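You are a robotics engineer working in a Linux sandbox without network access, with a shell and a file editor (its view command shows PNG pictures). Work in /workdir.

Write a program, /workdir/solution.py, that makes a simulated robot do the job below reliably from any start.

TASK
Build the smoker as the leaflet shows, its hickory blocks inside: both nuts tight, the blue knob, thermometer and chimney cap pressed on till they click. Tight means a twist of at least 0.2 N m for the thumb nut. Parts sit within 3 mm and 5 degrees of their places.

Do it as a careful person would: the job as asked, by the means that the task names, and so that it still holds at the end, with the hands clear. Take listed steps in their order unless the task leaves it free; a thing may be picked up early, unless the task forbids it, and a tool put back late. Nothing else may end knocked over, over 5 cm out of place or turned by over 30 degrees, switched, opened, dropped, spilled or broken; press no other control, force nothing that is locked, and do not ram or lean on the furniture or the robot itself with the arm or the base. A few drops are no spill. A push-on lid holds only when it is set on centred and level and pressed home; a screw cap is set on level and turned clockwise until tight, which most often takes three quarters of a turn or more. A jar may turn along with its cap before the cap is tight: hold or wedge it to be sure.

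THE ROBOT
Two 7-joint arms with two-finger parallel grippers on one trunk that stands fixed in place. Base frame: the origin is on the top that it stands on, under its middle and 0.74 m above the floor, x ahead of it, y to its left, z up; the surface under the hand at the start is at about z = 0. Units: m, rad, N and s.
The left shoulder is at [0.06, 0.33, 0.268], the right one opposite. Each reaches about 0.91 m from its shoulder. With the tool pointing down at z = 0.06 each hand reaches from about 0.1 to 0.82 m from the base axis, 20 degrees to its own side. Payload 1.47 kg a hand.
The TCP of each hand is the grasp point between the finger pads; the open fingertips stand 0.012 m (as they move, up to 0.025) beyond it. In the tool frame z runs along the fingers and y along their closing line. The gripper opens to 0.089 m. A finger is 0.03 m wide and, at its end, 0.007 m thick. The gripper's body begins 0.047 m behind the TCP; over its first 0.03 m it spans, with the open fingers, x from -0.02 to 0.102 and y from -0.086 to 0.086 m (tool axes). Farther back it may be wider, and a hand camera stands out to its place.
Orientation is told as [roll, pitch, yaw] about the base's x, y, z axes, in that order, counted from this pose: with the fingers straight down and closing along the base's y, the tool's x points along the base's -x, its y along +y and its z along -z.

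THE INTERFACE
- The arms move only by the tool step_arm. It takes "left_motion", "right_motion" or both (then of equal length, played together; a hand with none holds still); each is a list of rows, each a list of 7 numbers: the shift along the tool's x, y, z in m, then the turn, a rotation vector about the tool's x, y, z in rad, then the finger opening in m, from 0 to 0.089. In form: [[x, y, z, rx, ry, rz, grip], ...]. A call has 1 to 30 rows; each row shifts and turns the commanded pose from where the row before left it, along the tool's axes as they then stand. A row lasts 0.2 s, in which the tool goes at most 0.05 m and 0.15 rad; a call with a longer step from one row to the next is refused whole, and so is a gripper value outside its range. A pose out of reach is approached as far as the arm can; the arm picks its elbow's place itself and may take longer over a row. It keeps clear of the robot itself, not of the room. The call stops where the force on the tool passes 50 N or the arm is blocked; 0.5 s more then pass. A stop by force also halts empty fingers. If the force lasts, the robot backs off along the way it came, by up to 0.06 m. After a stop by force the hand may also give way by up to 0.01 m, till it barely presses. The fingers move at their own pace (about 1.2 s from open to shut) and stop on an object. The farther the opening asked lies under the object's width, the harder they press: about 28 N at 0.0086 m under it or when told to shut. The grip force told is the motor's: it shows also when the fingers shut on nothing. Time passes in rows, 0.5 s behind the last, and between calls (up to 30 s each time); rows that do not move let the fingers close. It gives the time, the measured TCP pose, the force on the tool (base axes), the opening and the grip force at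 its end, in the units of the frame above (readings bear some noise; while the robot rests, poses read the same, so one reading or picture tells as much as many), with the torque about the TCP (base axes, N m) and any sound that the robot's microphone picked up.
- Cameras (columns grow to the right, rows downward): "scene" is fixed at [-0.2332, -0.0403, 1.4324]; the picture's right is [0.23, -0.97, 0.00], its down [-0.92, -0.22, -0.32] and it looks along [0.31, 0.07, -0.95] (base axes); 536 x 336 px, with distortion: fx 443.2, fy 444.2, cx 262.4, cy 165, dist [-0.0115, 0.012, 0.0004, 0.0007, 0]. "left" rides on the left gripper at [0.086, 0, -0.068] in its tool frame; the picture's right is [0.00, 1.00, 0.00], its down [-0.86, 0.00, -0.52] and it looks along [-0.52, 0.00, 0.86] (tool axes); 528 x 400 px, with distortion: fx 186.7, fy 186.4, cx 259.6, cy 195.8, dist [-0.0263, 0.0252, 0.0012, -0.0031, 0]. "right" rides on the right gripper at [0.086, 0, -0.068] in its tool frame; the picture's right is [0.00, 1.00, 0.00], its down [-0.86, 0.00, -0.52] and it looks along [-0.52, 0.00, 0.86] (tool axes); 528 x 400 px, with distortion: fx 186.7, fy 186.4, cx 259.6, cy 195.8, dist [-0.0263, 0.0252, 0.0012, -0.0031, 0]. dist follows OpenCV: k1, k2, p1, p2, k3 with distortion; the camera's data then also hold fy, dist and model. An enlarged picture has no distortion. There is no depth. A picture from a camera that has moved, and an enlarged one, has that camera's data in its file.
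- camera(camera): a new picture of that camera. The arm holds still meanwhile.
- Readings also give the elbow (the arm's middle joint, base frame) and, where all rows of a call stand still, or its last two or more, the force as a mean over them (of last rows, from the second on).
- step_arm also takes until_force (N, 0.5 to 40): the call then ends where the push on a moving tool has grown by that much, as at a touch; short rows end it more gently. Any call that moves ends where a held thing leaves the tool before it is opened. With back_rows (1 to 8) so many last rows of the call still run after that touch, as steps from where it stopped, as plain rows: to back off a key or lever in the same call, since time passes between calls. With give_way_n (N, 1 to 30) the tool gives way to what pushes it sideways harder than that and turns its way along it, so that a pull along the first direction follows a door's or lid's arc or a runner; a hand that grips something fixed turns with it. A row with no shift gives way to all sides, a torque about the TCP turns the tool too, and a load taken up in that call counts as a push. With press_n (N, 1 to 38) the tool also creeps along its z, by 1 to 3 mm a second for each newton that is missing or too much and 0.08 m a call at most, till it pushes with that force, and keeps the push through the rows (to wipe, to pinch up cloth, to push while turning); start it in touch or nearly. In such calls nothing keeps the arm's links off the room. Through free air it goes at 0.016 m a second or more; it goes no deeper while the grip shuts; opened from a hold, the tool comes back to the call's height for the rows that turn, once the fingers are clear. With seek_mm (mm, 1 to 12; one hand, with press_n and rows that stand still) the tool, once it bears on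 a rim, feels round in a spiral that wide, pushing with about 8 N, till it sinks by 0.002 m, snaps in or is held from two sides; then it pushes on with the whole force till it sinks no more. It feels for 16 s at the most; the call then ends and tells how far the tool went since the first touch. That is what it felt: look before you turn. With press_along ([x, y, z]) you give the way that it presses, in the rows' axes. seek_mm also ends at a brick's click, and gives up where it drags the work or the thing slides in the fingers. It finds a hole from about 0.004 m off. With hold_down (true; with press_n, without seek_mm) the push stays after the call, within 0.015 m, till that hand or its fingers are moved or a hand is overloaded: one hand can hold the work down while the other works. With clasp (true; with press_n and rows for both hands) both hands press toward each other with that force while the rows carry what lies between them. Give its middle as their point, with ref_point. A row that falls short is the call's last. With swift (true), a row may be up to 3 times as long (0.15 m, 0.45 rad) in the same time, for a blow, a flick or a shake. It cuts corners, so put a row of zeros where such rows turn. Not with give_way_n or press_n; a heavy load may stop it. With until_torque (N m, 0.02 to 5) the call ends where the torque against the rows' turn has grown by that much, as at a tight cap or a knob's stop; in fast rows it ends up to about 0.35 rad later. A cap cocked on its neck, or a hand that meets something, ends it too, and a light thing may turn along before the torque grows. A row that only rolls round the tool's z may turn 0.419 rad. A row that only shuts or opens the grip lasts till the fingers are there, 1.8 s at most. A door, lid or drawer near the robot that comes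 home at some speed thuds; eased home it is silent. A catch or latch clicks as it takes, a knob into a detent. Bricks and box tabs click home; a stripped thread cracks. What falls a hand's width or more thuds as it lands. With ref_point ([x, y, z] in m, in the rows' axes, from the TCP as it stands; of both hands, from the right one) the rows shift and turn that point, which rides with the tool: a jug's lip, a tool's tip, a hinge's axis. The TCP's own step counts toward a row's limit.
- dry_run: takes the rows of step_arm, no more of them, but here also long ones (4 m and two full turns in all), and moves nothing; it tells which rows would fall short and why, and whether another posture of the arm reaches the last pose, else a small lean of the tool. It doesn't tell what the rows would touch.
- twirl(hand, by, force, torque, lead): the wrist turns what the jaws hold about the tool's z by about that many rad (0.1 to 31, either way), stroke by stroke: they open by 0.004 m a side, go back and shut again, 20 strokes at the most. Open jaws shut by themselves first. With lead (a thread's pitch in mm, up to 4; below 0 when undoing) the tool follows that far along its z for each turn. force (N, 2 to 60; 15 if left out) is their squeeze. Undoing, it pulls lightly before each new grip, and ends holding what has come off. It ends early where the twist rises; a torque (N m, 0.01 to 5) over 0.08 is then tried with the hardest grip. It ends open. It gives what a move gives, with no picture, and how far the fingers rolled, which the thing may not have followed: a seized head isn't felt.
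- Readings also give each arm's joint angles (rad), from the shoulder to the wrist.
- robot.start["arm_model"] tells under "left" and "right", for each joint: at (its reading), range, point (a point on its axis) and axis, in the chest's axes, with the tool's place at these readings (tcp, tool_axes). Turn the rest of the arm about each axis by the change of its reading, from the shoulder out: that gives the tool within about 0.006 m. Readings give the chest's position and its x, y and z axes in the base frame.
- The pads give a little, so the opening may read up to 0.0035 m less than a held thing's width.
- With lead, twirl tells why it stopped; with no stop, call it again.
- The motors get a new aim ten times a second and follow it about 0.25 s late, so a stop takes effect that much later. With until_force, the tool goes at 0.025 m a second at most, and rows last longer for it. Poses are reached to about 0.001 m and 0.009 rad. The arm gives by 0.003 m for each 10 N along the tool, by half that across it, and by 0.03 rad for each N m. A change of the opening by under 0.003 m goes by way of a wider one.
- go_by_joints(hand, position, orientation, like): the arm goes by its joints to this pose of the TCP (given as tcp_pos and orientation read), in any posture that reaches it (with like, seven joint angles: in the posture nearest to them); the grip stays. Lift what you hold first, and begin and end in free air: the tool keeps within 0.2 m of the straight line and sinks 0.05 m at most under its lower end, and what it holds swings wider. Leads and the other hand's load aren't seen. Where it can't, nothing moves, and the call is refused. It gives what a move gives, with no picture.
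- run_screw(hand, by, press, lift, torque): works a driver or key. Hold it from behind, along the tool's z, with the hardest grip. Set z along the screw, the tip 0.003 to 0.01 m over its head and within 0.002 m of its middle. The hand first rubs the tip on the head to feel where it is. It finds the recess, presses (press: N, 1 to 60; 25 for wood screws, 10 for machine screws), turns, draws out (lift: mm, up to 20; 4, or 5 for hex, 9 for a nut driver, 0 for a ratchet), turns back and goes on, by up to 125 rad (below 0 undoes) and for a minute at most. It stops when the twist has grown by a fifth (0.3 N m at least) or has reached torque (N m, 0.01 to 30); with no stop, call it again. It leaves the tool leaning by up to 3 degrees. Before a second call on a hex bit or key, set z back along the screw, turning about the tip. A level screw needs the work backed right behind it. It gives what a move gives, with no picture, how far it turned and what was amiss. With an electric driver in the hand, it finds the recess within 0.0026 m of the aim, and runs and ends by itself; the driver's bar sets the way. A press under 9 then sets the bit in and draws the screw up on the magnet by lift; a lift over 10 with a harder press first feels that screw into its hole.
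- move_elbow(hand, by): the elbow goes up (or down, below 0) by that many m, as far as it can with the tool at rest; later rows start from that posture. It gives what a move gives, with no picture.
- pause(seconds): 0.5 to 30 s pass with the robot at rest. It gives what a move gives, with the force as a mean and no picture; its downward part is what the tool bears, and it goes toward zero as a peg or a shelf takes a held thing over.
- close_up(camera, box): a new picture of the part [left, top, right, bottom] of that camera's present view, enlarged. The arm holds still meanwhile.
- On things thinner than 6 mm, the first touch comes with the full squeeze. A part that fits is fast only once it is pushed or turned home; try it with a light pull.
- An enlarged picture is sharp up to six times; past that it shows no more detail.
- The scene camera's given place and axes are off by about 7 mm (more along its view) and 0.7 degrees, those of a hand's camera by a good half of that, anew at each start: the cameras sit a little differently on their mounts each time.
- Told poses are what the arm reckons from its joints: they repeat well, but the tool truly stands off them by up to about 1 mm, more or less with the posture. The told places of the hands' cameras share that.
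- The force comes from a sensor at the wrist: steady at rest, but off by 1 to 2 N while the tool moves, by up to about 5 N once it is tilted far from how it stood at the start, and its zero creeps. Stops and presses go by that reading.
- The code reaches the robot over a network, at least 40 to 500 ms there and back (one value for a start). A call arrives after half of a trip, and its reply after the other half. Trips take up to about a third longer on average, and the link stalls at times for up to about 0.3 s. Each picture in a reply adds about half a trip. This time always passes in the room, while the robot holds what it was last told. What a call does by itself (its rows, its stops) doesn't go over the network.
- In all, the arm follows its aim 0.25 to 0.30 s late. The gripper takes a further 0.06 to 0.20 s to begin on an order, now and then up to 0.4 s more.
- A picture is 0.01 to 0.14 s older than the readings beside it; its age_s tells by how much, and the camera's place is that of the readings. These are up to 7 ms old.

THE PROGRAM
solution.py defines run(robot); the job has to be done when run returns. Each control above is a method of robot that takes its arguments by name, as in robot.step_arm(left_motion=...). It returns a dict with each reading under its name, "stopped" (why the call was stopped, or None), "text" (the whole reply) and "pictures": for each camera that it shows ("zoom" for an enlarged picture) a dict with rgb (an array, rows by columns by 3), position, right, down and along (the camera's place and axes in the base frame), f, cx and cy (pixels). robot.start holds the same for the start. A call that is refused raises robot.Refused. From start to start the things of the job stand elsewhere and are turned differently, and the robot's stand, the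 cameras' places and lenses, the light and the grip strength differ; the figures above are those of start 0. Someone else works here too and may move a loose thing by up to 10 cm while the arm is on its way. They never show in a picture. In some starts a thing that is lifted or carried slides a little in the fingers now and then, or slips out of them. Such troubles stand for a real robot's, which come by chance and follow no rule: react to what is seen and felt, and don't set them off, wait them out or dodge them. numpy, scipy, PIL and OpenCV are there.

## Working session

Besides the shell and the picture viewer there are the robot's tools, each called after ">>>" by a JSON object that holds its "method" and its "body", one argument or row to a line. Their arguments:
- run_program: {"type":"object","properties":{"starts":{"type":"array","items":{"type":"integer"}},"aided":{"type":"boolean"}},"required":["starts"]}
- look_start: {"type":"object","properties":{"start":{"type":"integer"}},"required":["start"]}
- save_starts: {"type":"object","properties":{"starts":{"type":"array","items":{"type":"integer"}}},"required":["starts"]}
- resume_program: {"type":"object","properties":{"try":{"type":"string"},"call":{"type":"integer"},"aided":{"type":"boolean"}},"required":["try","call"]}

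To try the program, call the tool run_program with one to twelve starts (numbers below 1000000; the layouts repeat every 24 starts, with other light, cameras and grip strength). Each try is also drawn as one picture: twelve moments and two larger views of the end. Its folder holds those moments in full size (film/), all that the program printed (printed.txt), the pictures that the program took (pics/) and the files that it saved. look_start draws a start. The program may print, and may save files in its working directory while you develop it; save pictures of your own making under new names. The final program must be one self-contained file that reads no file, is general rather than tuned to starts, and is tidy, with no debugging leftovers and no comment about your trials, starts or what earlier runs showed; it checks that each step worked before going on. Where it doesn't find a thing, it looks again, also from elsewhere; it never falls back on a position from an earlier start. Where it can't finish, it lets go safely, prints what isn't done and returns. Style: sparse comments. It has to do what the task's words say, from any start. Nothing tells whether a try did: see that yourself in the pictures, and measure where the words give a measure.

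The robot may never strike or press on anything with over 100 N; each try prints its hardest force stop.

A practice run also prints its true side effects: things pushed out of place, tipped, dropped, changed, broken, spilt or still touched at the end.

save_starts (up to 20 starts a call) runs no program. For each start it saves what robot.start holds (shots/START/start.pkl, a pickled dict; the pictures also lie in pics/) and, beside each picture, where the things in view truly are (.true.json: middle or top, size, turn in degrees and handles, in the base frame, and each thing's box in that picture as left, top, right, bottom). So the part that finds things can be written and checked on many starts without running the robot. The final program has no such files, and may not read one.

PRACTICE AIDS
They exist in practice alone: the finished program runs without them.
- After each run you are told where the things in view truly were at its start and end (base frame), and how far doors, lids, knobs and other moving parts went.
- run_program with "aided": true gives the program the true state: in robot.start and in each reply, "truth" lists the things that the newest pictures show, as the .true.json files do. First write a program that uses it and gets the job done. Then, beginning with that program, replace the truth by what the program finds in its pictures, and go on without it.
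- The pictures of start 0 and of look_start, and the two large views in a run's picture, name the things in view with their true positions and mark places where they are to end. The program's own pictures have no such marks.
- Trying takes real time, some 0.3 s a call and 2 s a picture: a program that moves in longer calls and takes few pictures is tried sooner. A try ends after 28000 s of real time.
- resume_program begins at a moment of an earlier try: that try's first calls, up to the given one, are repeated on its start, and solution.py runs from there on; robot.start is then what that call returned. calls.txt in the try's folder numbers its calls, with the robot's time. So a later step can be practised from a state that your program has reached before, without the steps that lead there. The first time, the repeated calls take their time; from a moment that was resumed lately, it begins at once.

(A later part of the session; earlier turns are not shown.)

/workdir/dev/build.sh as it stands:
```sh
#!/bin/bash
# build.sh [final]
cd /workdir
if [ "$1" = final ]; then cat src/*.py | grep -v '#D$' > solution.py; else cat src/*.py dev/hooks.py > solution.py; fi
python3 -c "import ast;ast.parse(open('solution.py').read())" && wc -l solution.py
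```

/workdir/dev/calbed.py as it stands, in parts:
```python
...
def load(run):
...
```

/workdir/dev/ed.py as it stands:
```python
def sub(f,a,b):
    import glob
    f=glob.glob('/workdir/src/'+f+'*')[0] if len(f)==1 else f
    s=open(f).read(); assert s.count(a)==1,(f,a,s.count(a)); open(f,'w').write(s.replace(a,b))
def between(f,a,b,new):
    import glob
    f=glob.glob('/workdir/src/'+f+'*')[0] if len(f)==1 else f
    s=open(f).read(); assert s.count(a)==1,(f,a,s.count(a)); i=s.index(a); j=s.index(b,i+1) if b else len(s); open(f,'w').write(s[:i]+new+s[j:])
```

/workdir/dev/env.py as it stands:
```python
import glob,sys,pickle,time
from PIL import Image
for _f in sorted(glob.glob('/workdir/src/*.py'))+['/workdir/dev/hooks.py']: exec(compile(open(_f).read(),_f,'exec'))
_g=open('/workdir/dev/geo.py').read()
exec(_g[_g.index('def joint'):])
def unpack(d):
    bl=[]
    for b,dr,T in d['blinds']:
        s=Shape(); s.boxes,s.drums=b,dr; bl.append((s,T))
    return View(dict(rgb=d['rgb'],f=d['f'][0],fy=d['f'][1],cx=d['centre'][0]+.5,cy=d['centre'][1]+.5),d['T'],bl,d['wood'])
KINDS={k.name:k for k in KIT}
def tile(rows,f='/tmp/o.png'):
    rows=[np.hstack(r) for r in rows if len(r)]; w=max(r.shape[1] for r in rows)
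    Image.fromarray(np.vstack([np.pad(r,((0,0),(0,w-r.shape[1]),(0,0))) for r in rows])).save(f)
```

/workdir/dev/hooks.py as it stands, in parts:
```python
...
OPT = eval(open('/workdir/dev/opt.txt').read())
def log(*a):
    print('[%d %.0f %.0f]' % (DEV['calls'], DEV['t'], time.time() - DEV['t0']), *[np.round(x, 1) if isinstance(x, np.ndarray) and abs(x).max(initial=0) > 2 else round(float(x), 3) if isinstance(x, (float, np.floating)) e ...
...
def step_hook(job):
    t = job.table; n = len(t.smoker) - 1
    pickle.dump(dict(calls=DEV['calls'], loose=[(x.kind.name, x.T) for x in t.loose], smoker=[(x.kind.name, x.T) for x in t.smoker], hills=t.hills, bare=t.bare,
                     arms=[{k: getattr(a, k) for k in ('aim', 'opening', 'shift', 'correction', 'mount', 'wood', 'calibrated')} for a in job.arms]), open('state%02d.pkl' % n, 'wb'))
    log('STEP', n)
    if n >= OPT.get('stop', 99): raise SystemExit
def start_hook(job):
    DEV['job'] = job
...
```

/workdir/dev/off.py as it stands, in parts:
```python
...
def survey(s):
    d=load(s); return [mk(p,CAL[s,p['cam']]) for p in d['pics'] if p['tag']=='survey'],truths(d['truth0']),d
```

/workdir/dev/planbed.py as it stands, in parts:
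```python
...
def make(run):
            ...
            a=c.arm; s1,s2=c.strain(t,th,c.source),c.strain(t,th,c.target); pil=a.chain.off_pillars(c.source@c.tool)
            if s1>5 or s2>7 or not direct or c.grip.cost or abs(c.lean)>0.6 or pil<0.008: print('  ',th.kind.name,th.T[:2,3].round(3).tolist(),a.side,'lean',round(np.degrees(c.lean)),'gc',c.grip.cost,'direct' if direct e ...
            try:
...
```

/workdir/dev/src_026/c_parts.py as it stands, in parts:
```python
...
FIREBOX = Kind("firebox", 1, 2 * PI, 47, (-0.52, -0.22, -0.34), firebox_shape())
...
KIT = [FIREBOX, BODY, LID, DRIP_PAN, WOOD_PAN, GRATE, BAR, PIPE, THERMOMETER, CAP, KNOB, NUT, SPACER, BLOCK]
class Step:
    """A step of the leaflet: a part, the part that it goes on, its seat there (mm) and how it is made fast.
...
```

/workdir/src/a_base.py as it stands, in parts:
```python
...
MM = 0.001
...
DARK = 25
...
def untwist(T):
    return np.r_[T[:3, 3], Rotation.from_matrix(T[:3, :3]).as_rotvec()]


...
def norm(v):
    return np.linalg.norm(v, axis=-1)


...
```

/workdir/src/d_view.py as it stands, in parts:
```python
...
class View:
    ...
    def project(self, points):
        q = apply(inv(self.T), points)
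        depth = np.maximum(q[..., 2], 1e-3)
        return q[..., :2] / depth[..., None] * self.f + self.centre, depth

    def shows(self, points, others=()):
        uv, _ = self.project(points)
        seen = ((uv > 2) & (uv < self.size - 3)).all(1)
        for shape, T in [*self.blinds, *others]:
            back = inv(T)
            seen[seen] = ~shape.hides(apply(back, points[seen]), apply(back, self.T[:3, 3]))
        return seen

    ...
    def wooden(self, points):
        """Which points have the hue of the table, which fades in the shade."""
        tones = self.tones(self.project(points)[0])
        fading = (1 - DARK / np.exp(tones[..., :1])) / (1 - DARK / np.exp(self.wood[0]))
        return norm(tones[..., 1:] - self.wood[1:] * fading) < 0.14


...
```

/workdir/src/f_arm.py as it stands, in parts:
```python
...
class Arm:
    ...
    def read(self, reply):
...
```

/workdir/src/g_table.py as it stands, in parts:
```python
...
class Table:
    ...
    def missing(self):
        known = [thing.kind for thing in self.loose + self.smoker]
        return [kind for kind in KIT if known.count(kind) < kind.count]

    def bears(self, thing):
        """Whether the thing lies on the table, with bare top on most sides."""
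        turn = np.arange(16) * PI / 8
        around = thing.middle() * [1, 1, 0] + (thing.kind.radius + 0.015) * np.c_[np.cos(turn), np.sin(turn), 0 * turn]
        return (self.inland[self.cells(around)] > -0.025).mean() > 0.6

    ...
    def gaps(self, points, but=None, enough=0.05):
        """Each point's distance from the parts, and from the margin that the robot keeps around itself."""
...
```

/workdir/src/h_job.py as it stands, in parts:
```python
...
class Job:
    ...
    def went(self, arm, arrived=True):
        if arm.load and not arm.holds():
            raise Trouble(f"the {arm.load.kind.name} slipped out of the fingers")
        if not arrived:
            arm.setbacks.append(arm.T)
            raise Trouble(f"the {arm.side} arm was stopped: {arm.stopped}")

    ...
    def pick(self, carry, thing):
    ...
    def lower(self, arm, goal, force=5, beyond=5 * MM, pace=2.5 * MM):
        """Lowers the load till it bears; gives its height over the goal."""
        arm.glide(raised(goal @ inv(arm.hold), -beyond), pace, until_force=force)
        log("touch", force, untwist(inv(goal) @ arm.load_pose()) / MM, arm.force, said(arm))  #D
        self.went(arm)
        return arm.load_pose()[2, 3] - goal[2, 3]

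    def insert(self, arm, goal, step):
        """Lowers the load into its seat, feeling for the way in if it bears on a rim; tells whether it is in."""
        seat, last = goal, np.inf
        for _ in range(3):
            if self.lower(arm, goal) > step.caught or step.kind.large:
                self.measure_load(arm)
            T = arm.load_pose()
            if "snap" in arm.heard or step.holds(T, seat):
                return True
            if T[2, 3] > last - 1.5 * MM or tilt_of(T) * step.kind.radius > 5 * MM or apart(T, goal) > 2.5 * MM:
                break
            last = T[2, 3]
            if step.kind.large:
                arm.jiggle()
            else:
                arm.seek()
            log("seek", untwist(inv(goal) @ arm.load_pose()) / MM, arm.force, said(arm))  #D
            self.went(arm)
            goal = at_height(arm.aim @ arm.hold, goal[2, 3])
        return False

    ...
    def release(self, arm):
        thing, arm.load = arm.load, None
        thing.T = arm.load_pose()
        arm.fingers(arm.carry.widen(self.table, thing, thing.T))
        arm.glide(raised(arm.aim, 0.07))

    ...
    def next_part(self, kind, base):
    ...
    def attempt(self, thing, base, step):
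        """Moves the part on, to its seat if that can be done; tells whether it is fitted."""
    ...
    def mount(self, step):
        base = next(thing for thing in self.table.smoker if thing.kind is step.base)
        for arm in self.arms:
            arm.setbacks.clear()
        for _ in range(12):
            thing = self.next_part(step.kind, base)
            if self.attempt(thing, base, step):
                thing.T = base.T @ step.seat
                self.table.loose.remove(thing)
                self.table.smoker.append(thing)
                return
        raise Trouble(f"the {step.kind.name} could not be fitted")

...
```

View /tmp/o.png

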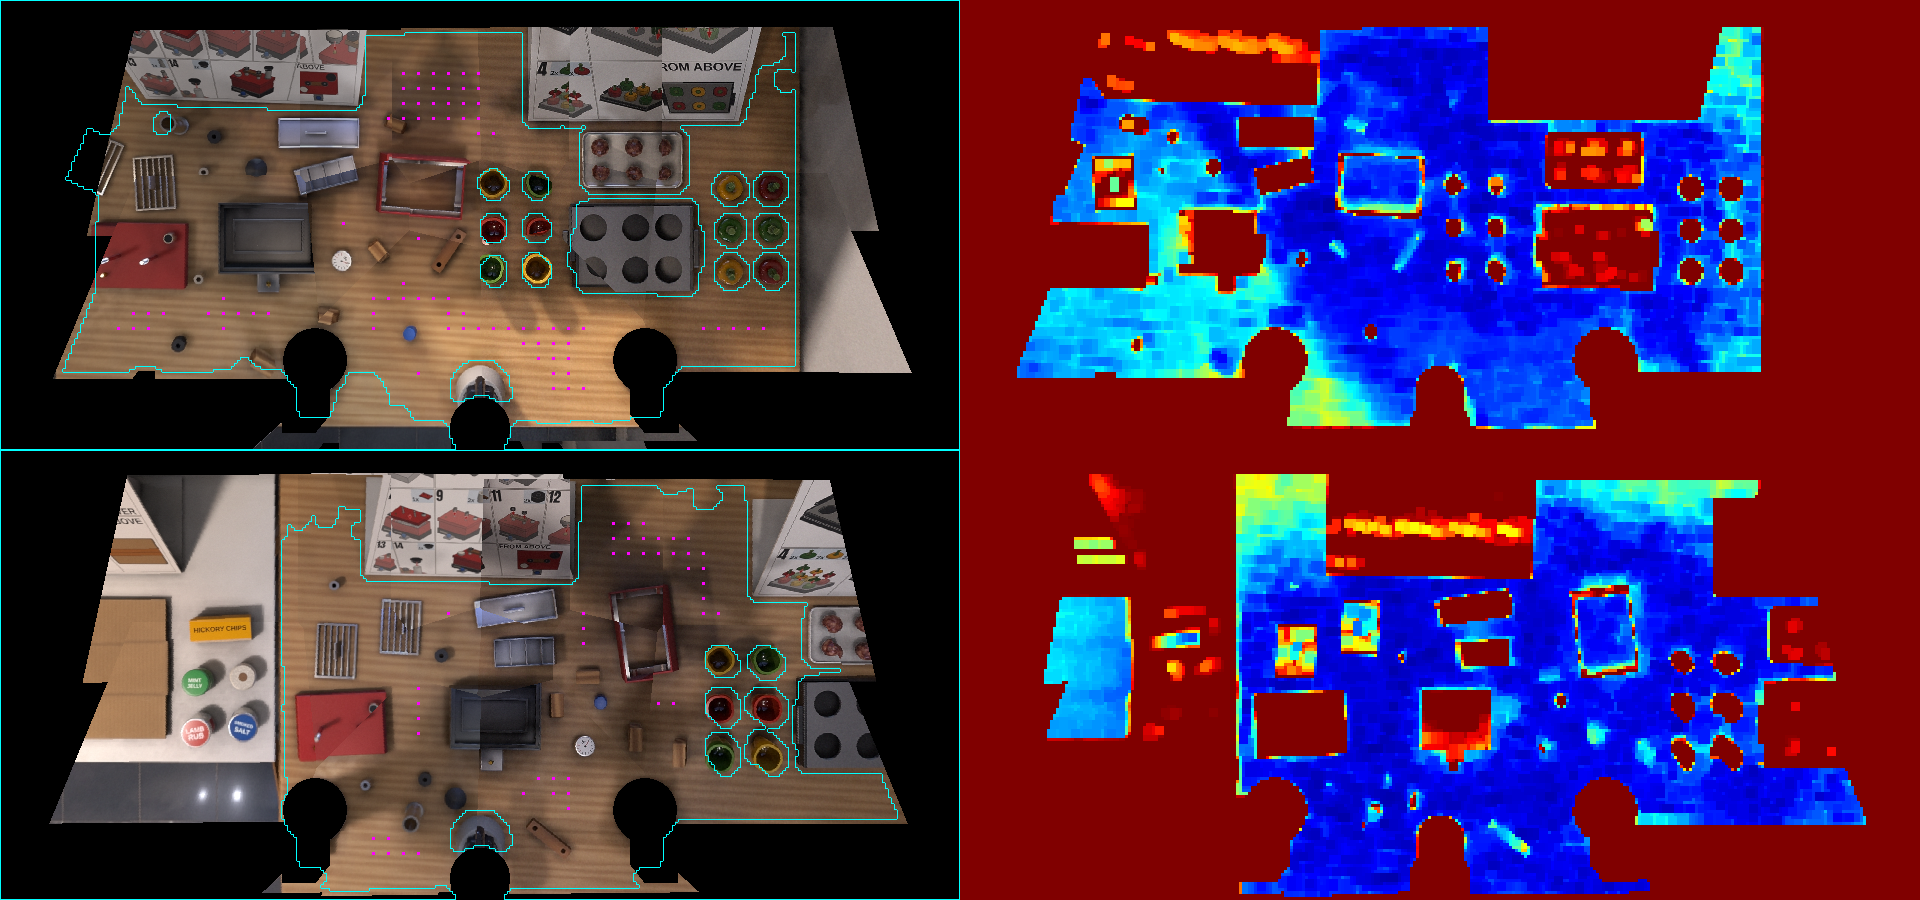

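```bash
cd /workdir && head -8 runs/023_start90/log.txt | cut -c1-420; for d in runs/02[36]_*; do echo $d $(head -1 $d/log.txt | cut -c1-200); done; cat src/e_find.py
```

```text
[28 30 53] search body 0.95 | rest drip pan 1.33 wood pan 1.00 firebox 0.98 lid 0.97 wood pan 0.91 wood pan 0.87 wood pan 0.80 drip pan 0.77 drip pan 0.76 wood pan 0.73 | missing ['firebox', 'lid', 'drip pan', 'wood pan', 'grate', 'bar', 'pipe', 'thermometer', 'cap', 'knob', 'nut', 'spacer', 'block']
[36 49 89] calibration right body [ 3.6 -3.7  0.9  8.9  2.1  1.2] [ 410.8  118.4    0.     0.     0.  1503. ] [0.67 0.76 0.71 0.7 ]
[36 49 89] make way right 0.088 0.27 [ 0.46 -0.33  0.32]
[47 72 125] calibration left body [-0.8  2.3 -5.1 -3.1 -0.   1.2] [ 411.4  118.5    0.     0.     0.  1501.6] [0.66 0.55 0.67 0.63]
[47 72 139] search firebox 1.29 body 1.34 drip pan 0.88 bar 1.27 thermometer 1.41 knob 1.45 nut 1.50 spacer 1.42 block 1.25 block 1.34 block 1.21 block 1.13 | rest cap 1.68 nut 1.57 pipe 1.52 spacer 1.46 grate 1.45 drip pan 1.44 grate 1.15 lid 1.14 grate 1.14 wood pan 0.98 wood pan 0.95 grate 0.92 wood pan 0.90 wood pan 0.88 wood pan 0.76 wood pan 0.72 block 0.72 pipe 0.71 | missing ['lid', 'wood pan', 'grate', 'pipe
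[47 72 139] make way left 0.135 0.27 [0.46 0.33 0.32]
[54 101 171] make way right 0.033 0.27 [ 0.46 -0.33  0.32]
[81 134 247] search body 1.32 lid 1.19 drip pan 1.39 wood pan 1.36 grate 1.38 grate 1.46 bar 1.29 pipe 1.38 thermometer 1.36 cap 1.64 knob 1.48 nut 1.59 nut 1.58 spacer 1.36 spacer 1.36 block 1.21 block 1.30 block 1.24 block 1.19 | rest spacer 0.84 block 0.70 | missing []
runs/023_start100 [28 33 59] search firebox 0.94 body 1.11 lid 1.04 drip pan 1.24 wood pan 1.06 | rest wood pan 0.82 | missing ['grate', 'bar', 'pipe', 'thermometer', 'cap', 'knob', 'nut', 'spacer', 'block']
runs/023_start78 [28 29 59] search firebox 1.16 body 0.95 lid 1.02 drip pan 1.15 wood pan 1.11 | rest wood pan 0.89 wood pan 0.83 wood pan 0.76 wood pan 0.74 wood pan 0.73 wood pan 0.70 wood pan 0.70 | missing ['grate
runs/023_start89 [28 43 64] search firebox 1.04 body 0.93 lid 1.12 drip pan 1.23 wood pan 1.11 | rest | missing ['grate', 'bar', 'pipe', 'thermometer', 'cap', 'knob', 'nut', 'spacer', 'block']
runs/023_start90 [28 30 53] search body 0.95 | rest drip pan 1.33 wood pan 1.00 firebox 0.98 lid 0.97 wood pan 0.91 wood pan 0.87 wood pan 0.80 drip pan 0.77 drip pan 0.76 wood pan 0.73 | missing ['firebox', 'lid', 'd
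runs/023_start93 [28 33 63] search firebox 1.17 body 0.90 lid 1.32 drip pan 1.42 wood pan 1.21 | rest wood pan 0.81 drip pan 0.74 wood pan 0.73 | missing ['grate', 'bar', 'pipe', 'thermometer', 'cap', 'knob', 'nut', '
runs/023_start95 [28 31 56] search firebox 1.11 body 1.10 drip pan 1.12 wood pan 1.33 | rest | missing ['lid', 'grate', 'bar', 'pipe', 'thermometer', 'cap', 'knob', 'nut', 'spacer', 'block']
runs/023_start97 [28 32 58] search firebox 1.08 body 0.96 lid 1.08 drip pan 1.06 wood pan 1.14 | rest wood pan 0.82 wood pan 0.82 wood pan 0.76 wood pan 0.73 wood pan 0.70 | missing ['grate', 'bar', 'pipe', 'thermomet
runs/023_start99 [28 28 51] search firebox 1.01 body 1.28 lid 1.03 drip pan 1.07 wood pan 1.21 | rest wood pan 0.75 | missing ['grate', 'bar', 'pipe', 'thermometer', 'cap', 'knob', 'nut', 'spacer', 'block']
runs/026_start102 [28 32 90] search firebox 1.14 body 0.91 lid 1.16 drip pan 1.42 wood pan 1.04 | rest wood pan 0.82 | missing ['grate', 'bar', 'pipe', 'thermometer', 'cap', 'knob', 'nut', 'spacer', 'block']
runs/026_start114 [28 34 94] search firebox 1.23 body 0.98 lid 1.13 drip pan 1.36 wood pan 1.20 | rest wood pan 0.81 wood pan 0.70 | missing ['grate', 'bar', 'pipe', 'thermometer', 'cap', 'knob', 'nut', 'spacer', 'bloc
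runs/026_start79 [28 29 70] search firebox 1.17 body 1.28 lid 1.08 drip pan 1.42 wood pan 1.26 | rest | missing ['grate', 'bar', 'pipe', 'thermometer', 'cap', 'knob', 'nut', 'spacer', 'block']
runs/026_start83 [28 31 70] search firebox 0.95 body 1.07 lid 0.99 drip pan 1.21 wood pan 1.06 | rest | missing ['grate', 'bar', 'pipe', 'thermometer', 'cap', 'knob', 'nut', 'spacer', 'block']
runs/026_start85 [28 29 67] search firebox 1.09 body 1.12 lid 0.98 drip pan 1.23 wood pan 1.12 | rest drip pan 0.74 | missing ['grate', 'bar', 'pipe', 'thermometer', 'cap', 'knob', 'nut', 'spacer', 'block']
runs/026_start87 [28 40 95] search firebox 1.13 body 1.12 lid 0.98 drip pan 1.26 wood pan 1.10 | rest wood pan 0.86 wood pan 0.80 | missing ['grate', 'bar', 'pipe', 'thermometer', 'cap', 'knob', 'nut', 'spacer', 'bloc
runs/026_start88 [28 33 71] search firebox 0.92 body 1.48 lid 1.22 drip pan 1.13 wood pan 0.88 | rest wood pan 0.72 wood pan 0.70 | missing ['grate', 'bar', 'pipe', 'thermometer', 'cap', 'knob', 'nut', 'spacer', 'bloc
runs/026_start98 [28 39 74] search firebox 1.13 body 0.96 lid 1.16 drip pan 1.32 wood pan 1.15 | rest | missing ['grate', 'bar', 'pipe', 'thermometer', 'cap', 'knob', 'nut', 'spacer', 'block']


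# ---------------------------------------------------------------- searching the table

LYING = level_moves(3 * MM, 0.1)
ASKEW = np.diag([3 * MM, 3 * MM, 2 * MM, 0.05, 0.05, 0.1])
BLURS = (1, 0.5, 0.25, 0.15)


class Chart:
    """A grid of 1 mm cells over a part of the table (rows along x), onto which pictures are laid."""

    def __init__(self, views, low, high, floor=0.0):
        self.views, self.low, self.floor = views, np.array(low), floor
        self.size = (np.ceil((np.array(high) - low) / MM / 6) * 6).astype(int)
        self.maps = {}

    def laid(self, view, z):
        """The view's tones on the plane at this height, the cells they cover, and how much each counts."""
        coarse = self.low + (np.moveaxis(np.indices(self.size // 6), 0, -1) * 6 + 2.5) * MM
        points = np.dstack([coarse, np.full(coarse.shape[:2], z)]).reshape(-1, 3)
        weight = view.shows(points) * ((view.T[2, 3] - z) / norm(points - view.T[:3, 3])) ** 4
        weight = cv2.erode(weight.reshape(coarse.shape[:2]).astype(np.float32), np.ones((3, 3)))
        column, row, wide, tall = 6 * np.array(cv2.boundingRect(np.uint8(weight > 0)))
        if not wide:
            return None
        K = np.array([[view.f[0], 0, view.centre[0]], [0, view.f[1], view.centre[1]], [0, 0, 1]])
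        plane = np.array([[0, MM, self.low[0] + row * MM], [MM, 0, self.low[1] + column * MM], [0, 0, z], [0, 0, 1]])
        soft = cv2.GaussianBlur(view.tone, (0, 0), max(0.01, 0.4 * (view.f[0] * MM / abs(view.T[2, 3] - z) - 1)))
        tones = cv2.warpPerspective(soft, K @ inv(view.T)[:3] @ plane, (int(wide), int(tall)),
                                    flags=cv2.INTER_LINEAR | cv2.WARP_INVERSE_MAP, borderMode=cv2.BORDER_REPLICATE)
        cells = np.s_[row:row + tall, column:column + wide]
        return tones, cells, cv2.resize(weight, None, fx=6, fy=6)[cells]

    def edges(self, z):
        """Edge strength and (doubled) direction at this height, as complex numbers."""
        if z not in self.maps:
            total, count = np.zeros(self.size, np.complex64), np.full(self.size, 0.02, np.float32)
            for tones, cells, weight in filter(None, (self.laid(view, z) for view in self.views)):
                gx, gy = (cv2.Scharr(tones, -1, *order, scale=1 / 32) for order in ((0, 1), (1, 0)))
                ones = np.ones((1, 3), np.float32)
                double = cv2.transform(gx * gx - gy * gy, ones) + 2j * cv2.transform(gx * gy, ones)
                total[cells] += weight * double / (abs(double) + 0.025 ** 2)
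                count[cells] += weight
            self.maps[z] = total / count
        return self.maps[z]

    def candidates(self, kind, number, rest=UPRIGHT):
        """The poses at which the kind's outline fits best."""
        cell = 3 if kind.radius > 0.09 else 2 if kind.radius > 0.04 else 1
        points, tangents = kind.outline(rest)
        radius, bearings = norm(points[:, :2]).max(), np.arctan2(tangents[:, 1], tangents[:, 0])
        edges = self.edges(round(self.floor + points[:, 2].mean(), 3))
        edges = edges.reshape(len(edges) // cell, cell, -1, cell).mean((1, 3))
        size = [fft.next_fast_len(n + int(radius / MM / cell)) for n in edges.shape]
        spectrum = ndimage.fourier_gaussian(fft.fft2(edges, size), 0.5)
        sweep = 2 * PI if abs(rest[2, 2]) < 0.99 else min(kind.period, PI)
        best, turns = np.full(edges.shape, -1, np.float32), np.zeros(edges.shape)
        for yaw in np.linspace(0, sweep, 1 + int(sweep * radius / MM / cell / 1.5), endpoint=False):
            spots = np.rint(-apply(pose(yaw=yaw), points)[:, :2] / MM / cell).astype(int)
            stencil = np.zeros(size, np.complex64)
            np.add.at(stencil, tuple(spots.T), -np.exp(-2j * (bearings + yaw)) / len(points))
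            score = fft.ifft2(fft.fft2(stencil) * spectrum).real[:len(edges), :edges.shape[1]]
            turns[score > best] = yaw
            best = np.maximum(best, score)
        peaks = np.argwhere(best == ndimage.maximum_filter(best, 9))
        peaks = peaks[np.argsort(-best[tuple(peaks.T)])[:number]]
        places = self.low + ((peaks + 0.5) * cell - 0.5) * MM
        return [(best[i, j], pose(*place, self.floor, turns[i, j]) @ rest) for (i, j), place in zip(peaks, places)]

    def sightings(self, kind, rest=UPRIGHT):
        """Things of this kind that may be there, each with a score."""
        found = []
        for score, T in self.candidates(kind, 40 if kind in (BLOCK, BAR) else 10, rest):
            views = [view for view in self.views if view.shows(apply(T, kind.face)).mean() > 0.6]
            views = sorted(views, key=lambda view: apart(view.T, T))[:4]
            if views and (doubt := off_colour(kind, T, views)) < 0.6:
                T = right_way_round(kind, T, views)
                found.append((score + support(kind.shape, T, views) - doubt, Thing(kind, T)))
        return found


class Thing:
    def __init__(self, kind, T):
        self.kind, self.shape, self.T = kind, kind.shape, T

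    def middle(self):
        return apply(self.T, self.kind.middle)

    def tipped(self):
        return tilt_of(self.T) > 0.6

    def covers(self, other):
        points = apply(inv(self.T) @ other.T, 0.85 * other.shape.points)
        return (self.shape.heights(points[:, :2]) > 0).any()

    def meets(self, other):
        near = apart(self.T, other.T) < self.kind.radius + other.kind.radius
        return near and (self.covers(other) or other.covers(self))


def both_ways(kind, T):
    return [T, T @ pose(yaw=PI)] if kind.period > PI else [T]


def right_way_round(kind, T, views):
    fits = [settle(kind.shape, turned, views, LYING, blurs=(1.2, 0.6)) for turned in both_ways(kind, T)]
    return max(fits, key=lambda fit: support(kind.shape, fit, views, blur=0.7 * MM))


def slipped(thing, pads, views):
    """The best fit among the poses that a part can take by sliding down and swinging between the pads."""
    def play(T, down, aside, swing):
        axis = pads[:3, 1]
        return [[0, 0, down, 0, 0, 0], [aside * axis[1], -aside * axis[0], 0, 0, 0, 0],
                swing * np.r_[np.cross(axis, (T - pads)[:3, 3]), axis]]

    shape, fits = thing.shape, [thing.T]
    for drop in np.arange(0.004, min(shape.top(), 0.04), 0.014):
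        for swing in (0, -0.4, 0.4):
            T = raised(pads @ twist([0, 0, 0, 0, swing, 0]) @ inv(pads) @ thing.T, -drop)
            T = scan(shape, T, views, play(T, 10 * MM, 2.5 * MM, 0.22))
            fits.append(scan(shape, T, views, play(T, 3 * MM, MM, 0.06)))
    fits = [settle(shape, T, views, play(T, MM, 0.1 * MM, 0.03)) for T in fits]
    return max(fits, key=lambda T: evidence(shape, T, views) * (1 - 0.4 * norm(untwist(inv(thing.T) @ T)[3:])))


def wood_tone(views):
    tones = np.vstack([view.tone[::8, ::8].reshape(-1, 3) for view in views])
    wood = np.median(tones[tones[:, 2] >= np.median(tones[:, 2])], 0)
    for _ in range(5):
        wood = np.median(tones[np.argsort(norm((tones - wood)[:, 1:]))[:len(tones) // 3]], 0)
    return wood


def off_hue(kind, T, views):
    core = apply(T, (kind.face if kind.large else kind.middle + 0.5 * (kind.shape.points - kind.middle)))
    hues = [view.tones(view.project(core[seen])[0][None])[0] - view.wood
            for view in views if (seen := view.shows(core)).any()]
    if not hues:
        return np.inf
    return 0.1 * (norm((np.median(np.vstack(hues), 0) - kind.colour)[1:]) / (0.08 + 0.2 * norm(kind.colour[1:]))) ** 2


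def off_colour(kind, T, views):
    """How unlike this kind of part the colours at that place are; on the bare table, also those around it."""
    if tilt_of(T) > 0.1 or T[2, 3] > 1.5 * MM:
        return off_hue(kind, T, views)
    turn, radius = np.arange(48) * 2.4, kind.radius + np.linspace(8, 30, 48) * MM
    around = np.c_[radius * np.cos(turn), radius * np.sin(turn), 0 * turn]
    colours = []
    for view in views:
        spots = [points[view.shows(points, [(kind.shape, T)])] for points in (apply(T, kind.face), apply(T, around))]
        if len(spots[0]) > 1 and len(spots[1]) > 4:
            face, ground = (view.tones(view.project(points)[0][None])[0] - view.wood for points in spots)
            ground = np.median(ground[np.argsort(norm(ground[:, 1:]))[:len(ground) // 2]], 0)
            colours.append(np.r_[np.median(face, 0) - ground - kind.colour, ground[1:]])
    hue = 0.08 + 0.2 * norm(kind.colour[1:])
    weight = 0.04 if kind.large else 0.1
    return weight * norm(np.median(colours, 0) / [0.25, hue, hue, 0.12, 0.12]) ** 2 if colours else np.inf
```

```bash
cd /workdir && cat > /tmp/t3.py <<'EOF'
__name__='x'
exec(open('/workdir/dev/planbed.py').read())
from scipy.spatial import Delaunay
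for f in sorted(glob.glob('/workdir/runs/*/survey.pkl'))[7:]:
    run=f.split('/')[-2]
    job=make(run); t=job.table; views=[unpack(d) for d in pickle.load(open(f,'rb'))]
    P=np.c_[t.spots.reshape(-1,2),np.zeros(t.hills.size)]; D=[]
    for v in views:
        tones=v.tones(v.project(P)[0].reshape(*t.hills.shape,2)); fading = (1 - DARK / np.exp(tones[..., :1])) / (1 - DARK / np.exp(v.wood[0])); s=v.shows(P).reshape(t.hills.shape)
        D.append(np.where(s,norm(tones[...,1:]-v.wood[1:]*fading),1))
    c=np.array([ndimage.grey_closing(d,3) for d in D]).min(0)
    xy=np.array([x.T[:2,3] for x in t.loose if t.bears(x)]); inside=(Delaunay(xy).find_simplex(P[:,:2])>=0)&(t.gaps(P)>0.025)&(P[:,0]<0.52)&(c.ravel()<1)&(norm(P)>0.07)
    m=ndimage.median_filter(c,3); y0=t.smoker[0].T[1,3]
    zone=(t.spots[...,1]<y0-0.38)&(t.spots[...,1]>y0-0.6)&(t.spots[...,0]>0.15)&(t.spots[...,0]<0.46)
    out=[]
    for th in (0.14,0.17,0.2):
        L,n=ndimage.label(m>th); a=[int((L==k).sum()) for k in np.unique(L[zone]) if k and (L==k).sum()<200]; out.append(sorted(a)[::-1][:6])
    print(run,'wood',np.percentile(c.ravel()[inside],[50,90,99]),'|wood|',round(float(norm(views[0].wood[1:])),2),out,flush=True)
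EOF
python3 /tmp/t3.py
```

```text
018_start48 wood [0.03 0.04 0.05] |wood| 0.32 [[72, 54, 52, 45, 42, 39], [71, 54, 50, 42, 39, 35], [68, 51, 48, 39, 36, 32]]
018_start49 wood [0.03 0.04 0.04] |wood| 0.3 [[40, 33, 29, 25, 25, 22], [36, 31, 28, 25, 20, 18], [35, 30, 27, 25, 19, 14]]
018_start51 wood [0.03 0.05 0.06] |wood| 0.44 [[101, 89, 62, 57, 53, 37], [94, 79, 61, 57, 51, 35], [93, 77, 57, 55, 48, 33]]
018_start52 wood [0.02 0.03 0.05] |wood| 0.47 [[58, 40, 36, 31, 30, 27], [57, 40, 31, 29, 26, 23], [56, 39, 31, 26, 23, 21]]
018_start53 wood [0.03 0.04 0.05] |wood| 0.32 [[70, 48, 47, 43, 39, 31], [66, 48, 46, 40, 39, 31], [66, 47, 44, 40, 39, 30]]
018_start54 wood [0.03 0.05 0.07] |wood| 0.33 [[29, 26, 25, 25, 24, 20], [29, 26, 25, 22, 21, 16], [29, 26, 25, 22, 17, 13]]
019_start55 wood [0.03 0.04 0.05] |wood| 0.36 [[60, 52, 36, 28, 25, 24], [154, 51, 31, 25, 24, 23], [46, 27, 25, 24, 23, 20]]
019_start56 wood [0.04 0.06 0.09] |wood| 0.34 [[41, 30, 27, 26, 26, 22], [28, 27, 26, 24, 20, 16], [24, 23, 20, 18, 17, 16]]
019_start57 wood [0.03 0.04 0.06] |wood| 0.37 [[30, 24, 23, 21, 20, 18], [27, 22, 19, 18, 17, 17], [24, 22, 19, 16, 14, 12]]
019_start58 wood [0.03 0.03 0.04] |wood| 0.36 [[70, 50, 50, 44, 40, 30], [68, 50, 45, 44, 39, 28], [67, 44, 43, 42, 35, 28]]
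019_start59 wood [0.04 0.05 0.06] |wood| 0.35 [[114, 44, 39, 28, 22], [56, 37, 34, 29, 27, 20], [48, 37, 32, 27, 24, 16]]
019_start60 wood [0.04 0.07 0.1 ] |wood| 0.4 [[115, 73, 49, 46, 43, 40], [102, 73, 47, 45, 43, 40], [68, 59, 46, 45, 40, 39]]
019_start61 wood [0.03 0.04 0.05] |wood| 0.35 [[72, 54, 51, 46, 39, 34], [69, 49, 47, 45, 35, 34], [68, 47, 41, 39, 35, 34]]
019_start62 wood [0.03 0.04 0.05] |wood| 0.49 [[72, 51, 50, 50, 46, 40], [72, 48, 48, 44, 40, 35], [72, 48, 48, 44, 40, 35]]
019_start63 wood [0.03 0.04 0.06] |wood| 0.41 [[80, 63, 52, 51, 43, 40], [75, 63, 51, 50, 43, 40], [74, 58, 50, 48, 43, 36]]
019_start64 wood [0.03 0.04 0.05] |wood| 0.43 [[70, 53, 52, 45, 43, 37], [70, 51, 49, 42, 35, 32], [69, 51, 44, 42, 35, 32]]
021_start65 wood [0.03 0.05 0.06] |wood| 0.4 [[85, 82, 64, 63, 56, 44], [82, 79, 61, 60, 56, 44], [80, 79, 59, 58, 52, 40]]
021_start66 wood [0.03 0.05 0.07] |wood| 0.42 [[34, 32, 29, 29, 24, 21], [30, 29, 25, 24, 22, 19], [27, 25, 22, 22, 21, 15]]
021_start67 wood [0.03 0.04 0.07] |wood| 0.34 [[71, 52, 50, 46, 40, 38], [70, 51, 46, 45, 40, 37], [70, 50, 45, 42, 39, 37]]
021_start68 wood [0.02 0.04 0.07] |wood| 0.44 [[83, 66, 55, 50, 43, 38], [82, 63, 51, 50, 43, 36], [77, 63, 49, 49, 43, 36]]
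021_start69 wood [0.04 0.06 0.07] |wood| 0.3 [[26, 26, 24, 24, 23, 17], [24, 23, 22, 22, 20, 16], [22, 20, 19, 17, 15, 11]]
021_start70 wood [0.03 0.04 0.06] |wood| 0.32 [[72, 49, 47, 47, 40, 36], [70, 49, 47, 47, 39, 36], [67, 48, 47, 45, 39, 32]]
021_start71 wood [0.03 0.04 0.06] |wood| 0.39 [[44, 35, 29, 28, 26, 24], [40, 34, 29, 28, 26, 23], [34, 34, 28, 25, 24, 18]]
021_start72 wood [0.03 0.04 0.05] |wood| 0.37 [[75, 54, 51, 50, 48, 42], [73, 50, 47, 45, 39, 34], [71, 50, 46, 35, 34, 30]]
021_start73 wood [0.03 0.05 0.07] |wood| 0.36 [[45, 35, 33, 29, 25, 23], [42, 33, 31, 25, 24, 19], [40, 31, 27, 23, 22, 16]]
021_start74 wood [0.03 0.04 0.05] |wood| 0.36 [[53, 39, 29, 29, 28, 21], [52, 38, 29, 28, 27, 19], [47, 37, 26, 19, 18, 17]]
021_start75 wood [0.03 0.04 0.05] |wood| 0.33 [[84, 81, 66, 63, 59, 44], [81, 80, 62, 62, 56, 44], [79, 78, 61, 59, 54, 44]]
021_start76 wood [0.04 0.05 0.07] |wood| 0.42 [[53, 44, 35, 33, 29, 18], [50, 39, 31, 29, 26, 17], [50, 39, 28, 28, 23, 16]]
023_start100 wood [0.03 0.04 0.05] |wood| 0.36 [[55, 38, 29, 28, 26, 22], [53, 38, 29, 22, 22, 20], [49, 38, 29, 20, 18, 17]]
023_start78 wood [0.04 0.07 0.09] |wood| 0.43 [[29, 26, 26, 25, 21, 16], [29, 26, 23, 22, 21, 16], [27, 24, 22, 20, 20, 14]]
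023_start89 wood [0.03 0.04 0.05] |wood| 0.37 [[86, 77, 64, 63, 59, 44], [86, 77, 63, 62, 54, 43], [84, 77, 62, 58, 53, 41]]
023_start90 wood [0.06 0.11 0.13] |wood| 0.49 [[81, 36, 32, 30, 27, 26], [32, 28, 26, 26, 26, 24], [32, 27, 26, 26, 23, 21]]
023_start93 wood [0.03 0.04 0.05] |wood| 0.41 [[30, 26, 25, 25, 25, 19], [26, 26, 25, 21, 20, 19], [26, 24, 22, 21, 19, 17]]
023_start95 wood [0.03 0.04 0.06] |wood| 0.36 [[41, 41, 29, 28, 24, 20], [38, 38, 29, 24, 23, 17], [38, 31, 27, 24, 16, 14]]
023_start97 wood [0.03 0.04 0.04] |wood| 0.41 [[44, 40, 33, 25, 25, 19], [39, 38, 28, 25, 24, 19], [38, 34, 28, 24, 22, 18]]
023_start99 wood [0.03 0.04 0.05] |wood| 0.42 [[85, 80, 63, 62, 53, 44], [85, 80, 63, 62, 53, 44], [85, 79, 62, 55, 50, 44]]
026_start102 wood [0.03 0.06 0.08] |wood| 0.31 [[27, 25, 24, 23, 22, 19], [25, 25, 23, 22, 18, 13], [25, 24, 23, 22, 15, 10]]
026_start114 wood [0.03 0.06 0.08] |wood| 0.3 [[29, 28, 26, 26, 26, 20], [26, 26, 26, 25, 19, 15], [26, 23, 22, 22, 19, 13]]
026_start79 wood [0.03 0.03 0.04] |wood| 0.35 [[55, 39, 31, 28, 24, 23], [52, 38, 31, 24, 23, 18], [52, 38, 29, 24, 19, 18]]
026_start83 wood [0.03 0.05 0.07] |wood| 0.51 [[111, 32, 29, 26, 22], [57, 42, 29, 26, 26, 20], [55, 40, 29, 26, 21, 19]]
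026_start85 wood [0.03 0.04 0.05] |wood| 0.34 [[76, 53, 53, 47, 38, 37], [72, 53, 51, 45, 37, 35], [66, 52, 48, 39, 37, 32]]
026_start87 wood [0.04 0.05 0.08] |wood| 0.49 [[174, 59, 53, 45, 42], [87, 63, 58, 50, 45, 40], [82, 60, 57, 45, 43, 40]]
026_start88 wood [0.03 0.04 0.05] |wood| 0.37 [[71, 53, 50, 47, 39, 33], [69, 51, 50, 45, 39, 30], [69, 51, 49, 45, 39, 30]]
026_start98 wood [0.03 0.04 0.05] |wood| 0.4 [[58, 40, 29, 28, 27, 26], [56, 39, 29, 28, 26, 21], [53, 39, 29, 26, 21, 21]]
```

```bash
cd /workdir && cat > /tmp/e.py <<'EOF'
exec(open('dev/ed.py').read())
sub('d','self.wood[1:] * fading) < 0.14','self.wood[1:] * fading) < 0.17')
sub('g','> -0.025).mean() > 0.6','> -0.035).mean() > 0.6')
sub('h','''        self.lower(arm, goal)
        self.release(arm)
        thing.T = goal''','''        self.went(arm, self.lower(arm, goal) < 7 * MM)
        self.release(arm)
        thing.T = goal''')
sub('h','for _ in range(12):\n            thing = self.next_part','for _ in range(14):\n            thing = self.next_part')
sub('dev/planbed.py',"'pillar',round(pil/MM))","'pillar',round(pil/MM),'' if direct else (c.target[:2,3]-[0,t.smoker[0].T[1,3]]))")
EOF
python3 /tmp/e.py && R=$(cat dev/all24) && (python3 dev/planbed.py $(echo $R | cut -d' ' -f1-12) > /tmp/p1.txt 2>&1 & python3 dev/planbed.py $(echo $R | cut -d' ' -f13-24) > /tmp/p2.txt 2>&1; wait) ; cat /tmp/p1.txt /tmp/p2.txt | sed 's/  */ /g' | grep -v ' s$\|aslant'
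```

```text
== 021_start72 0
== 023_start97 1
 spacer [0.004, 0.225] left lean -30 gc 0.0 direct 2.4 2.3 pillar 6 
 nut [0.313, 0.314] left lean -10 gc 0.0 RELAY 0.1 0.1 pillar 119 [0.45 0.1 ]
 pipe [0.071, 0.421] left lean -30 gc 0.0 direct 2.6 0.2 pillar 7 
== 026_start98 2
 nut [0.009, 0.222] left lean -30 gc 0.0 RELAY 2.0 0.0 pillar 9 [ 0.27 -0.16]
== 023_start99 3
 block [0.213, -0.308] right lean -30 gc 0.0 direct 2.7 3.2 pillar 7 
 block [0.183, -0.403] right lean -20 gc 0.0 RELAY 1.3 0.0 pillar 29 [ 0.36 -0.03]
 route gap/hills/pillar/other left [ 20. 351.2 50.6 -2.6] 0.89 3
 route gap/hills/pillar/other left [ 20. 353.1 50.6 -2.6] 0.89 3
== 023_start100 4
 block [0.602, -0.06] left lean 0 gc 0.0 RELAY 0.1 0.0 pillar 453 [ 0.24 -0.15]
== 018_start53 5
== 026_start102 6
 block [0.144, 0.278] left lean -30 gc 5 RELAY 1.9 0.1 pillar 11 [ 0.42 -0.13]
 nut [0.092, 0.218] left lean -30 gc 0.0 RELAY 0.7 0.0 pillar 32 [ 0.27 -0.31]
 pipe [0.09, 0.413] left lean -30 gc 0.0 direct 4.1 0.2 pillar 4 
== 026_start79 7
 nut [0.101, 0.208] left lean -20 gc 0.0 RELAY 1.5 0.0 pillar 44 [ 0.27 -0.15]
== 019_start56 8
 wood pan [0.418, 0.28] left lean 0 gc 10 direct 0.0 2.3 pillar 251 
== 019_start57 9
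 nut [0.231, 0.381] left lean -20 gc 0.0 RELAY 0.5 0.0 pillar 60 [ 0.27 -0.24]
== 019_start58 10
== 026_start83 11
 block [0.08, 0.037] right lean 0 gc 0.0 RELAY 0.1 0.0 pillar 18 [ 0.3 -0.17]
 nut [0.137, 0.413] left lean -30 gc 0.0 RELAY 0.8 0.0 pillar 25 [ 0.3 -0.2]
== 019_start60 12
 nut [0.174, 0.227] left lean -20 gc 0.0 RELAY 0.9 0.0 pillar 52 [0.42 0.11]
== 026_start85 13
 bar [0.161, -0.254] right lean -20 gc 8 direct 1.8 1.1 pillar 17 
 nut [0.298, 0.161] right lean -20 gc 0.0 RELAY 0.0 0.0 pillar 141 [ 0.39 -0.11]
== 019_start62 14
 block [0.11, -0.222] right lean -30 gc 0.0 direct 2.4 4.5 pillar 6 
 nut [0.273, 0.15] right lean -20 gc 0.0 RELAY 0.0 0.0 pillar 129 [ 0.39 -0.14]
== 026_start87 15
 wood pan [0.428, -0.122] left lean 0 gc 0.0 direct 8.2 2.8 pillar 278 
== 026_start88 16
 route gap/hills/pillar/other left [ 3. 155.5 74.1 30.9] 1.14 3
 nut [0.113, 0.215] left lean -20 gc 0.0 RELAY 1.6 0.1 pillar 35 [ 0.18 -0.05]
== 023_start89 17
 wood pan [0.38, -0.114] right lean 0 gc 10 direct 0.1 1.6 pillar 256 
 block [0.09, -0.223] right lean -30 gc 0.0 RELAY 2.8 0.0 pillar 7 [ 0.36 -0.04]
== 026_start114 18
 block [0.152, 0.303] left lean -30 gc 0.0 direct 2.7 3.5 pillar 5 
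 block [0.067, 0.436] left lean -30 gc 5 RELAY 1.0 0.0 pillar 16 [ 0.42 -0.06]
== 021_start67 19
== 021_start68 20
 nut [0.274, 0.128] right lean -10 gc 0.0 RELAY 0.0 0.0 pillar 148 [ 0.39 -0.1 ]
== 023_start93 21
 nut [0.228, 0.468] left lean -10 gc 0.0 RELAY 0.7 0.0 pillar 95 [0.39 0.2 ]
== 021_start70 22
 nut [0.426, 0.064] right lean -10 gc 0.0 RELAY 0.8 0.0 pillar 308 [ 0.39 -0.13]
== 023_start95 23
 lid [0.055, 0.485] left lean -20 gc 0.0 direct 16.6 0.5 pillar 61 
 nut [0.201, 0.301] left lean -40 gc 0.0 RELAY 2.1 0.0 pillar 4 [0.45 0.22]
```

```bash
cd /workdir && grep -H "slipped out\|does not sit right" runs/*/log.txt | sed 's/runs\///; s/\/log.txt//' | cut -c1-330; cat dev/opt_drop1.txt; grep STEP runs/023_start100/log.txt | tr '\n' ' '; grep -c REFUSED runs/023_start100/log.txt
```

```text
018_start53:[247 383 557] TROUBLE the grate slipped out of the fingers ['heard: thud', 'stopped (left hand): the held thing left the tool; the commanded pose is now the measured one'] [316.8  60.1 187.3]
018_start54:[64 112 174] TROUBLE the knob does not sit right in the fingers [] [319.3 100.   31.6]
018_start54:[81 134 205] TROUBLE the knob does not sit right in the fingers [] [319.9 100.1  32. ]
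019_start59:[233 361 557] TROUBLE the body slipped out of the fingers [] [ 478.1 -208.5  143.1]
019_start61:[293 455 694] TROUBLE the spacer slipped out of the fingers ['stopped in row 3 (left hand): the held thing left the tool; the commanded pose is now the measured one'] [114.3 157.9  77.9]
019_start62:[290 487 719] TROUBLE the lid does not sit right in the fingers [] [248.8  23.2 224.7]
021_start66:[249 402 834] TROUBLE the body slipped out of the fingers ['the left upper arm leant on something, up to 43 N', 'hardest press of base, trunk or arm so far: 51 N', 'stops so far: 1, the hardest at 55 N', 'stopped (left hand): the force on the tool passed its limit at 55 N (the readings are from after the stop); the c
021_start72:[475 1252 2104] TROUBLE the pipe slipped out of the fingers [] [419.9  13.2 184. ]
022_start67:[292 478 588] TROUBLE the spacer slipped out of the fingers [] [114.4  50.2  92.3]
022_start67:[409 692 919] TROUBLE the spacer slipped out of the fingers ['stops so far: 1'] [327.8 -13.9 225.1]
022_start67:[470 794 1080] TROUBLE the bar slipped out of the fingers ['stops so far: 1'] [321.5  34.9 218.4]
022_start67:[511 860 1185] TROUBLE the nut slipped out of the fingers ['stops so far: 1'] [167.1  37.9 129.7]
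023_start89:[390 824 1435] TROUBLE the bar does not sit right in the fingers ['stopped in row 9 (left hand): F'] [238.8 -17.  193.2]
023_start89:[432 902 1543] TROUBLE the bar does not sit right in the fingers ['stopped in row 13 (right hand): F'] [241.6 -16.4 198.2]
023_start95:[381 686 1234] TROUBLE the bar does not sit right in the fingers ['stopped in row 13 (right hand): F'] [260.5 167.3 199.3]
026_start85:[283 470 889] TROUBLE the lid does not sit right in the fingers [] [224.   31.2 209.7]
{'state':'/workdir/runs/021_start67/state11.pkl','drop':{11:(None,None,0.06,0.9),12:('seat',0,0,0),13:('seat',0.002,0.002,0),14:(None,None,0.1,1.0),15:('seat',0.03,0,0),16:(None,None,0.08,1.0),17:(None,None,0.06,0.9),18:(None,None,0.06,0.9)}}
[51 81 209] STEP 0 [70 142 284] STEP 1 [92 172 330] STEP 2 [111 201 373] STEP 3 [130 232 417] STEP 4 [149 260 457] STEP 5 [183 310 527] STEP 6 [206 346 577] STEP 7 [228 379 621] STEP 8 [251 415 674] STEP 9 [273 447 723] STEP 10 [294 478 772] STEP 11 [312 508 827] STEP 12 [333 545 903] STEP 13 [356 582 975] STEP 14 [378 775 1352] STEP 15 [403 976 1686] STEP 16 [423 1006 1734] STEP 17 [440 1034 1779] STEP 18 0
```

```bash
cd /workdir && cat > /tmp/e.py <<'EOF'
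exec(open('dev/ed.py').read())
sub('dev/hooks.py',"""    if n >= OPT.get('stop', 99): raise SystemExit
""","""    if 'drill' in OPT: drill(job)
    if n >= OPT.get('stop', 99): raise SystemExit
def drill(job):
    for name, z, lean in OPT['drill']:
        kind = next(k for k in KIT if k.name == name); step = Step(kind, FIREBOX, 0, 0, 100); base = job.table.smoker[0]; state = []
        log('DRILL', name, z, lean)
        def fit(carry, thing, base, step):
            if state: return log('DRILL upright', name, untwist(thing.T) / MM, [k.name for k in job.table.missing()])
            OPT['drop'] = {len(job.table.smoker) - 1: (None, None, z, lean)}
            try: job.pick(carry, thing)
            finally: state.extend([1] * (not OPT['drop'])); OPT['drop'] = {}
        job.fit = fit
        for a in job.arms: a.setbacks.clear()
        try:
            if not any(job.attempt(job.next_part(kind, base), base, step) for _ in range(7)): log('DRILL FAILED', name)
        except Trouble as e: log('DRILL FAILED', e)
    raise SystemExit
""")
EOF
python3 /tmp/e.py; echo "{'drill':[('pipe',0.06,0.7),('cap',0.1,1.0),('thermometer',0.1,1.0),('knob',0.1,1.0),('nut',0.1,1.0),('bar',0.12,0.9),('spacer',0.08,0.9)]}" > dev/opt.txt; dev/build.sh; python3 dev/undef.py
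```

```text
1896 solution.py
unused set()
attrs never read {'__getattr__'}
attrs never set {'LOW', 'CELL', 'HIGH'}
long lines []
```

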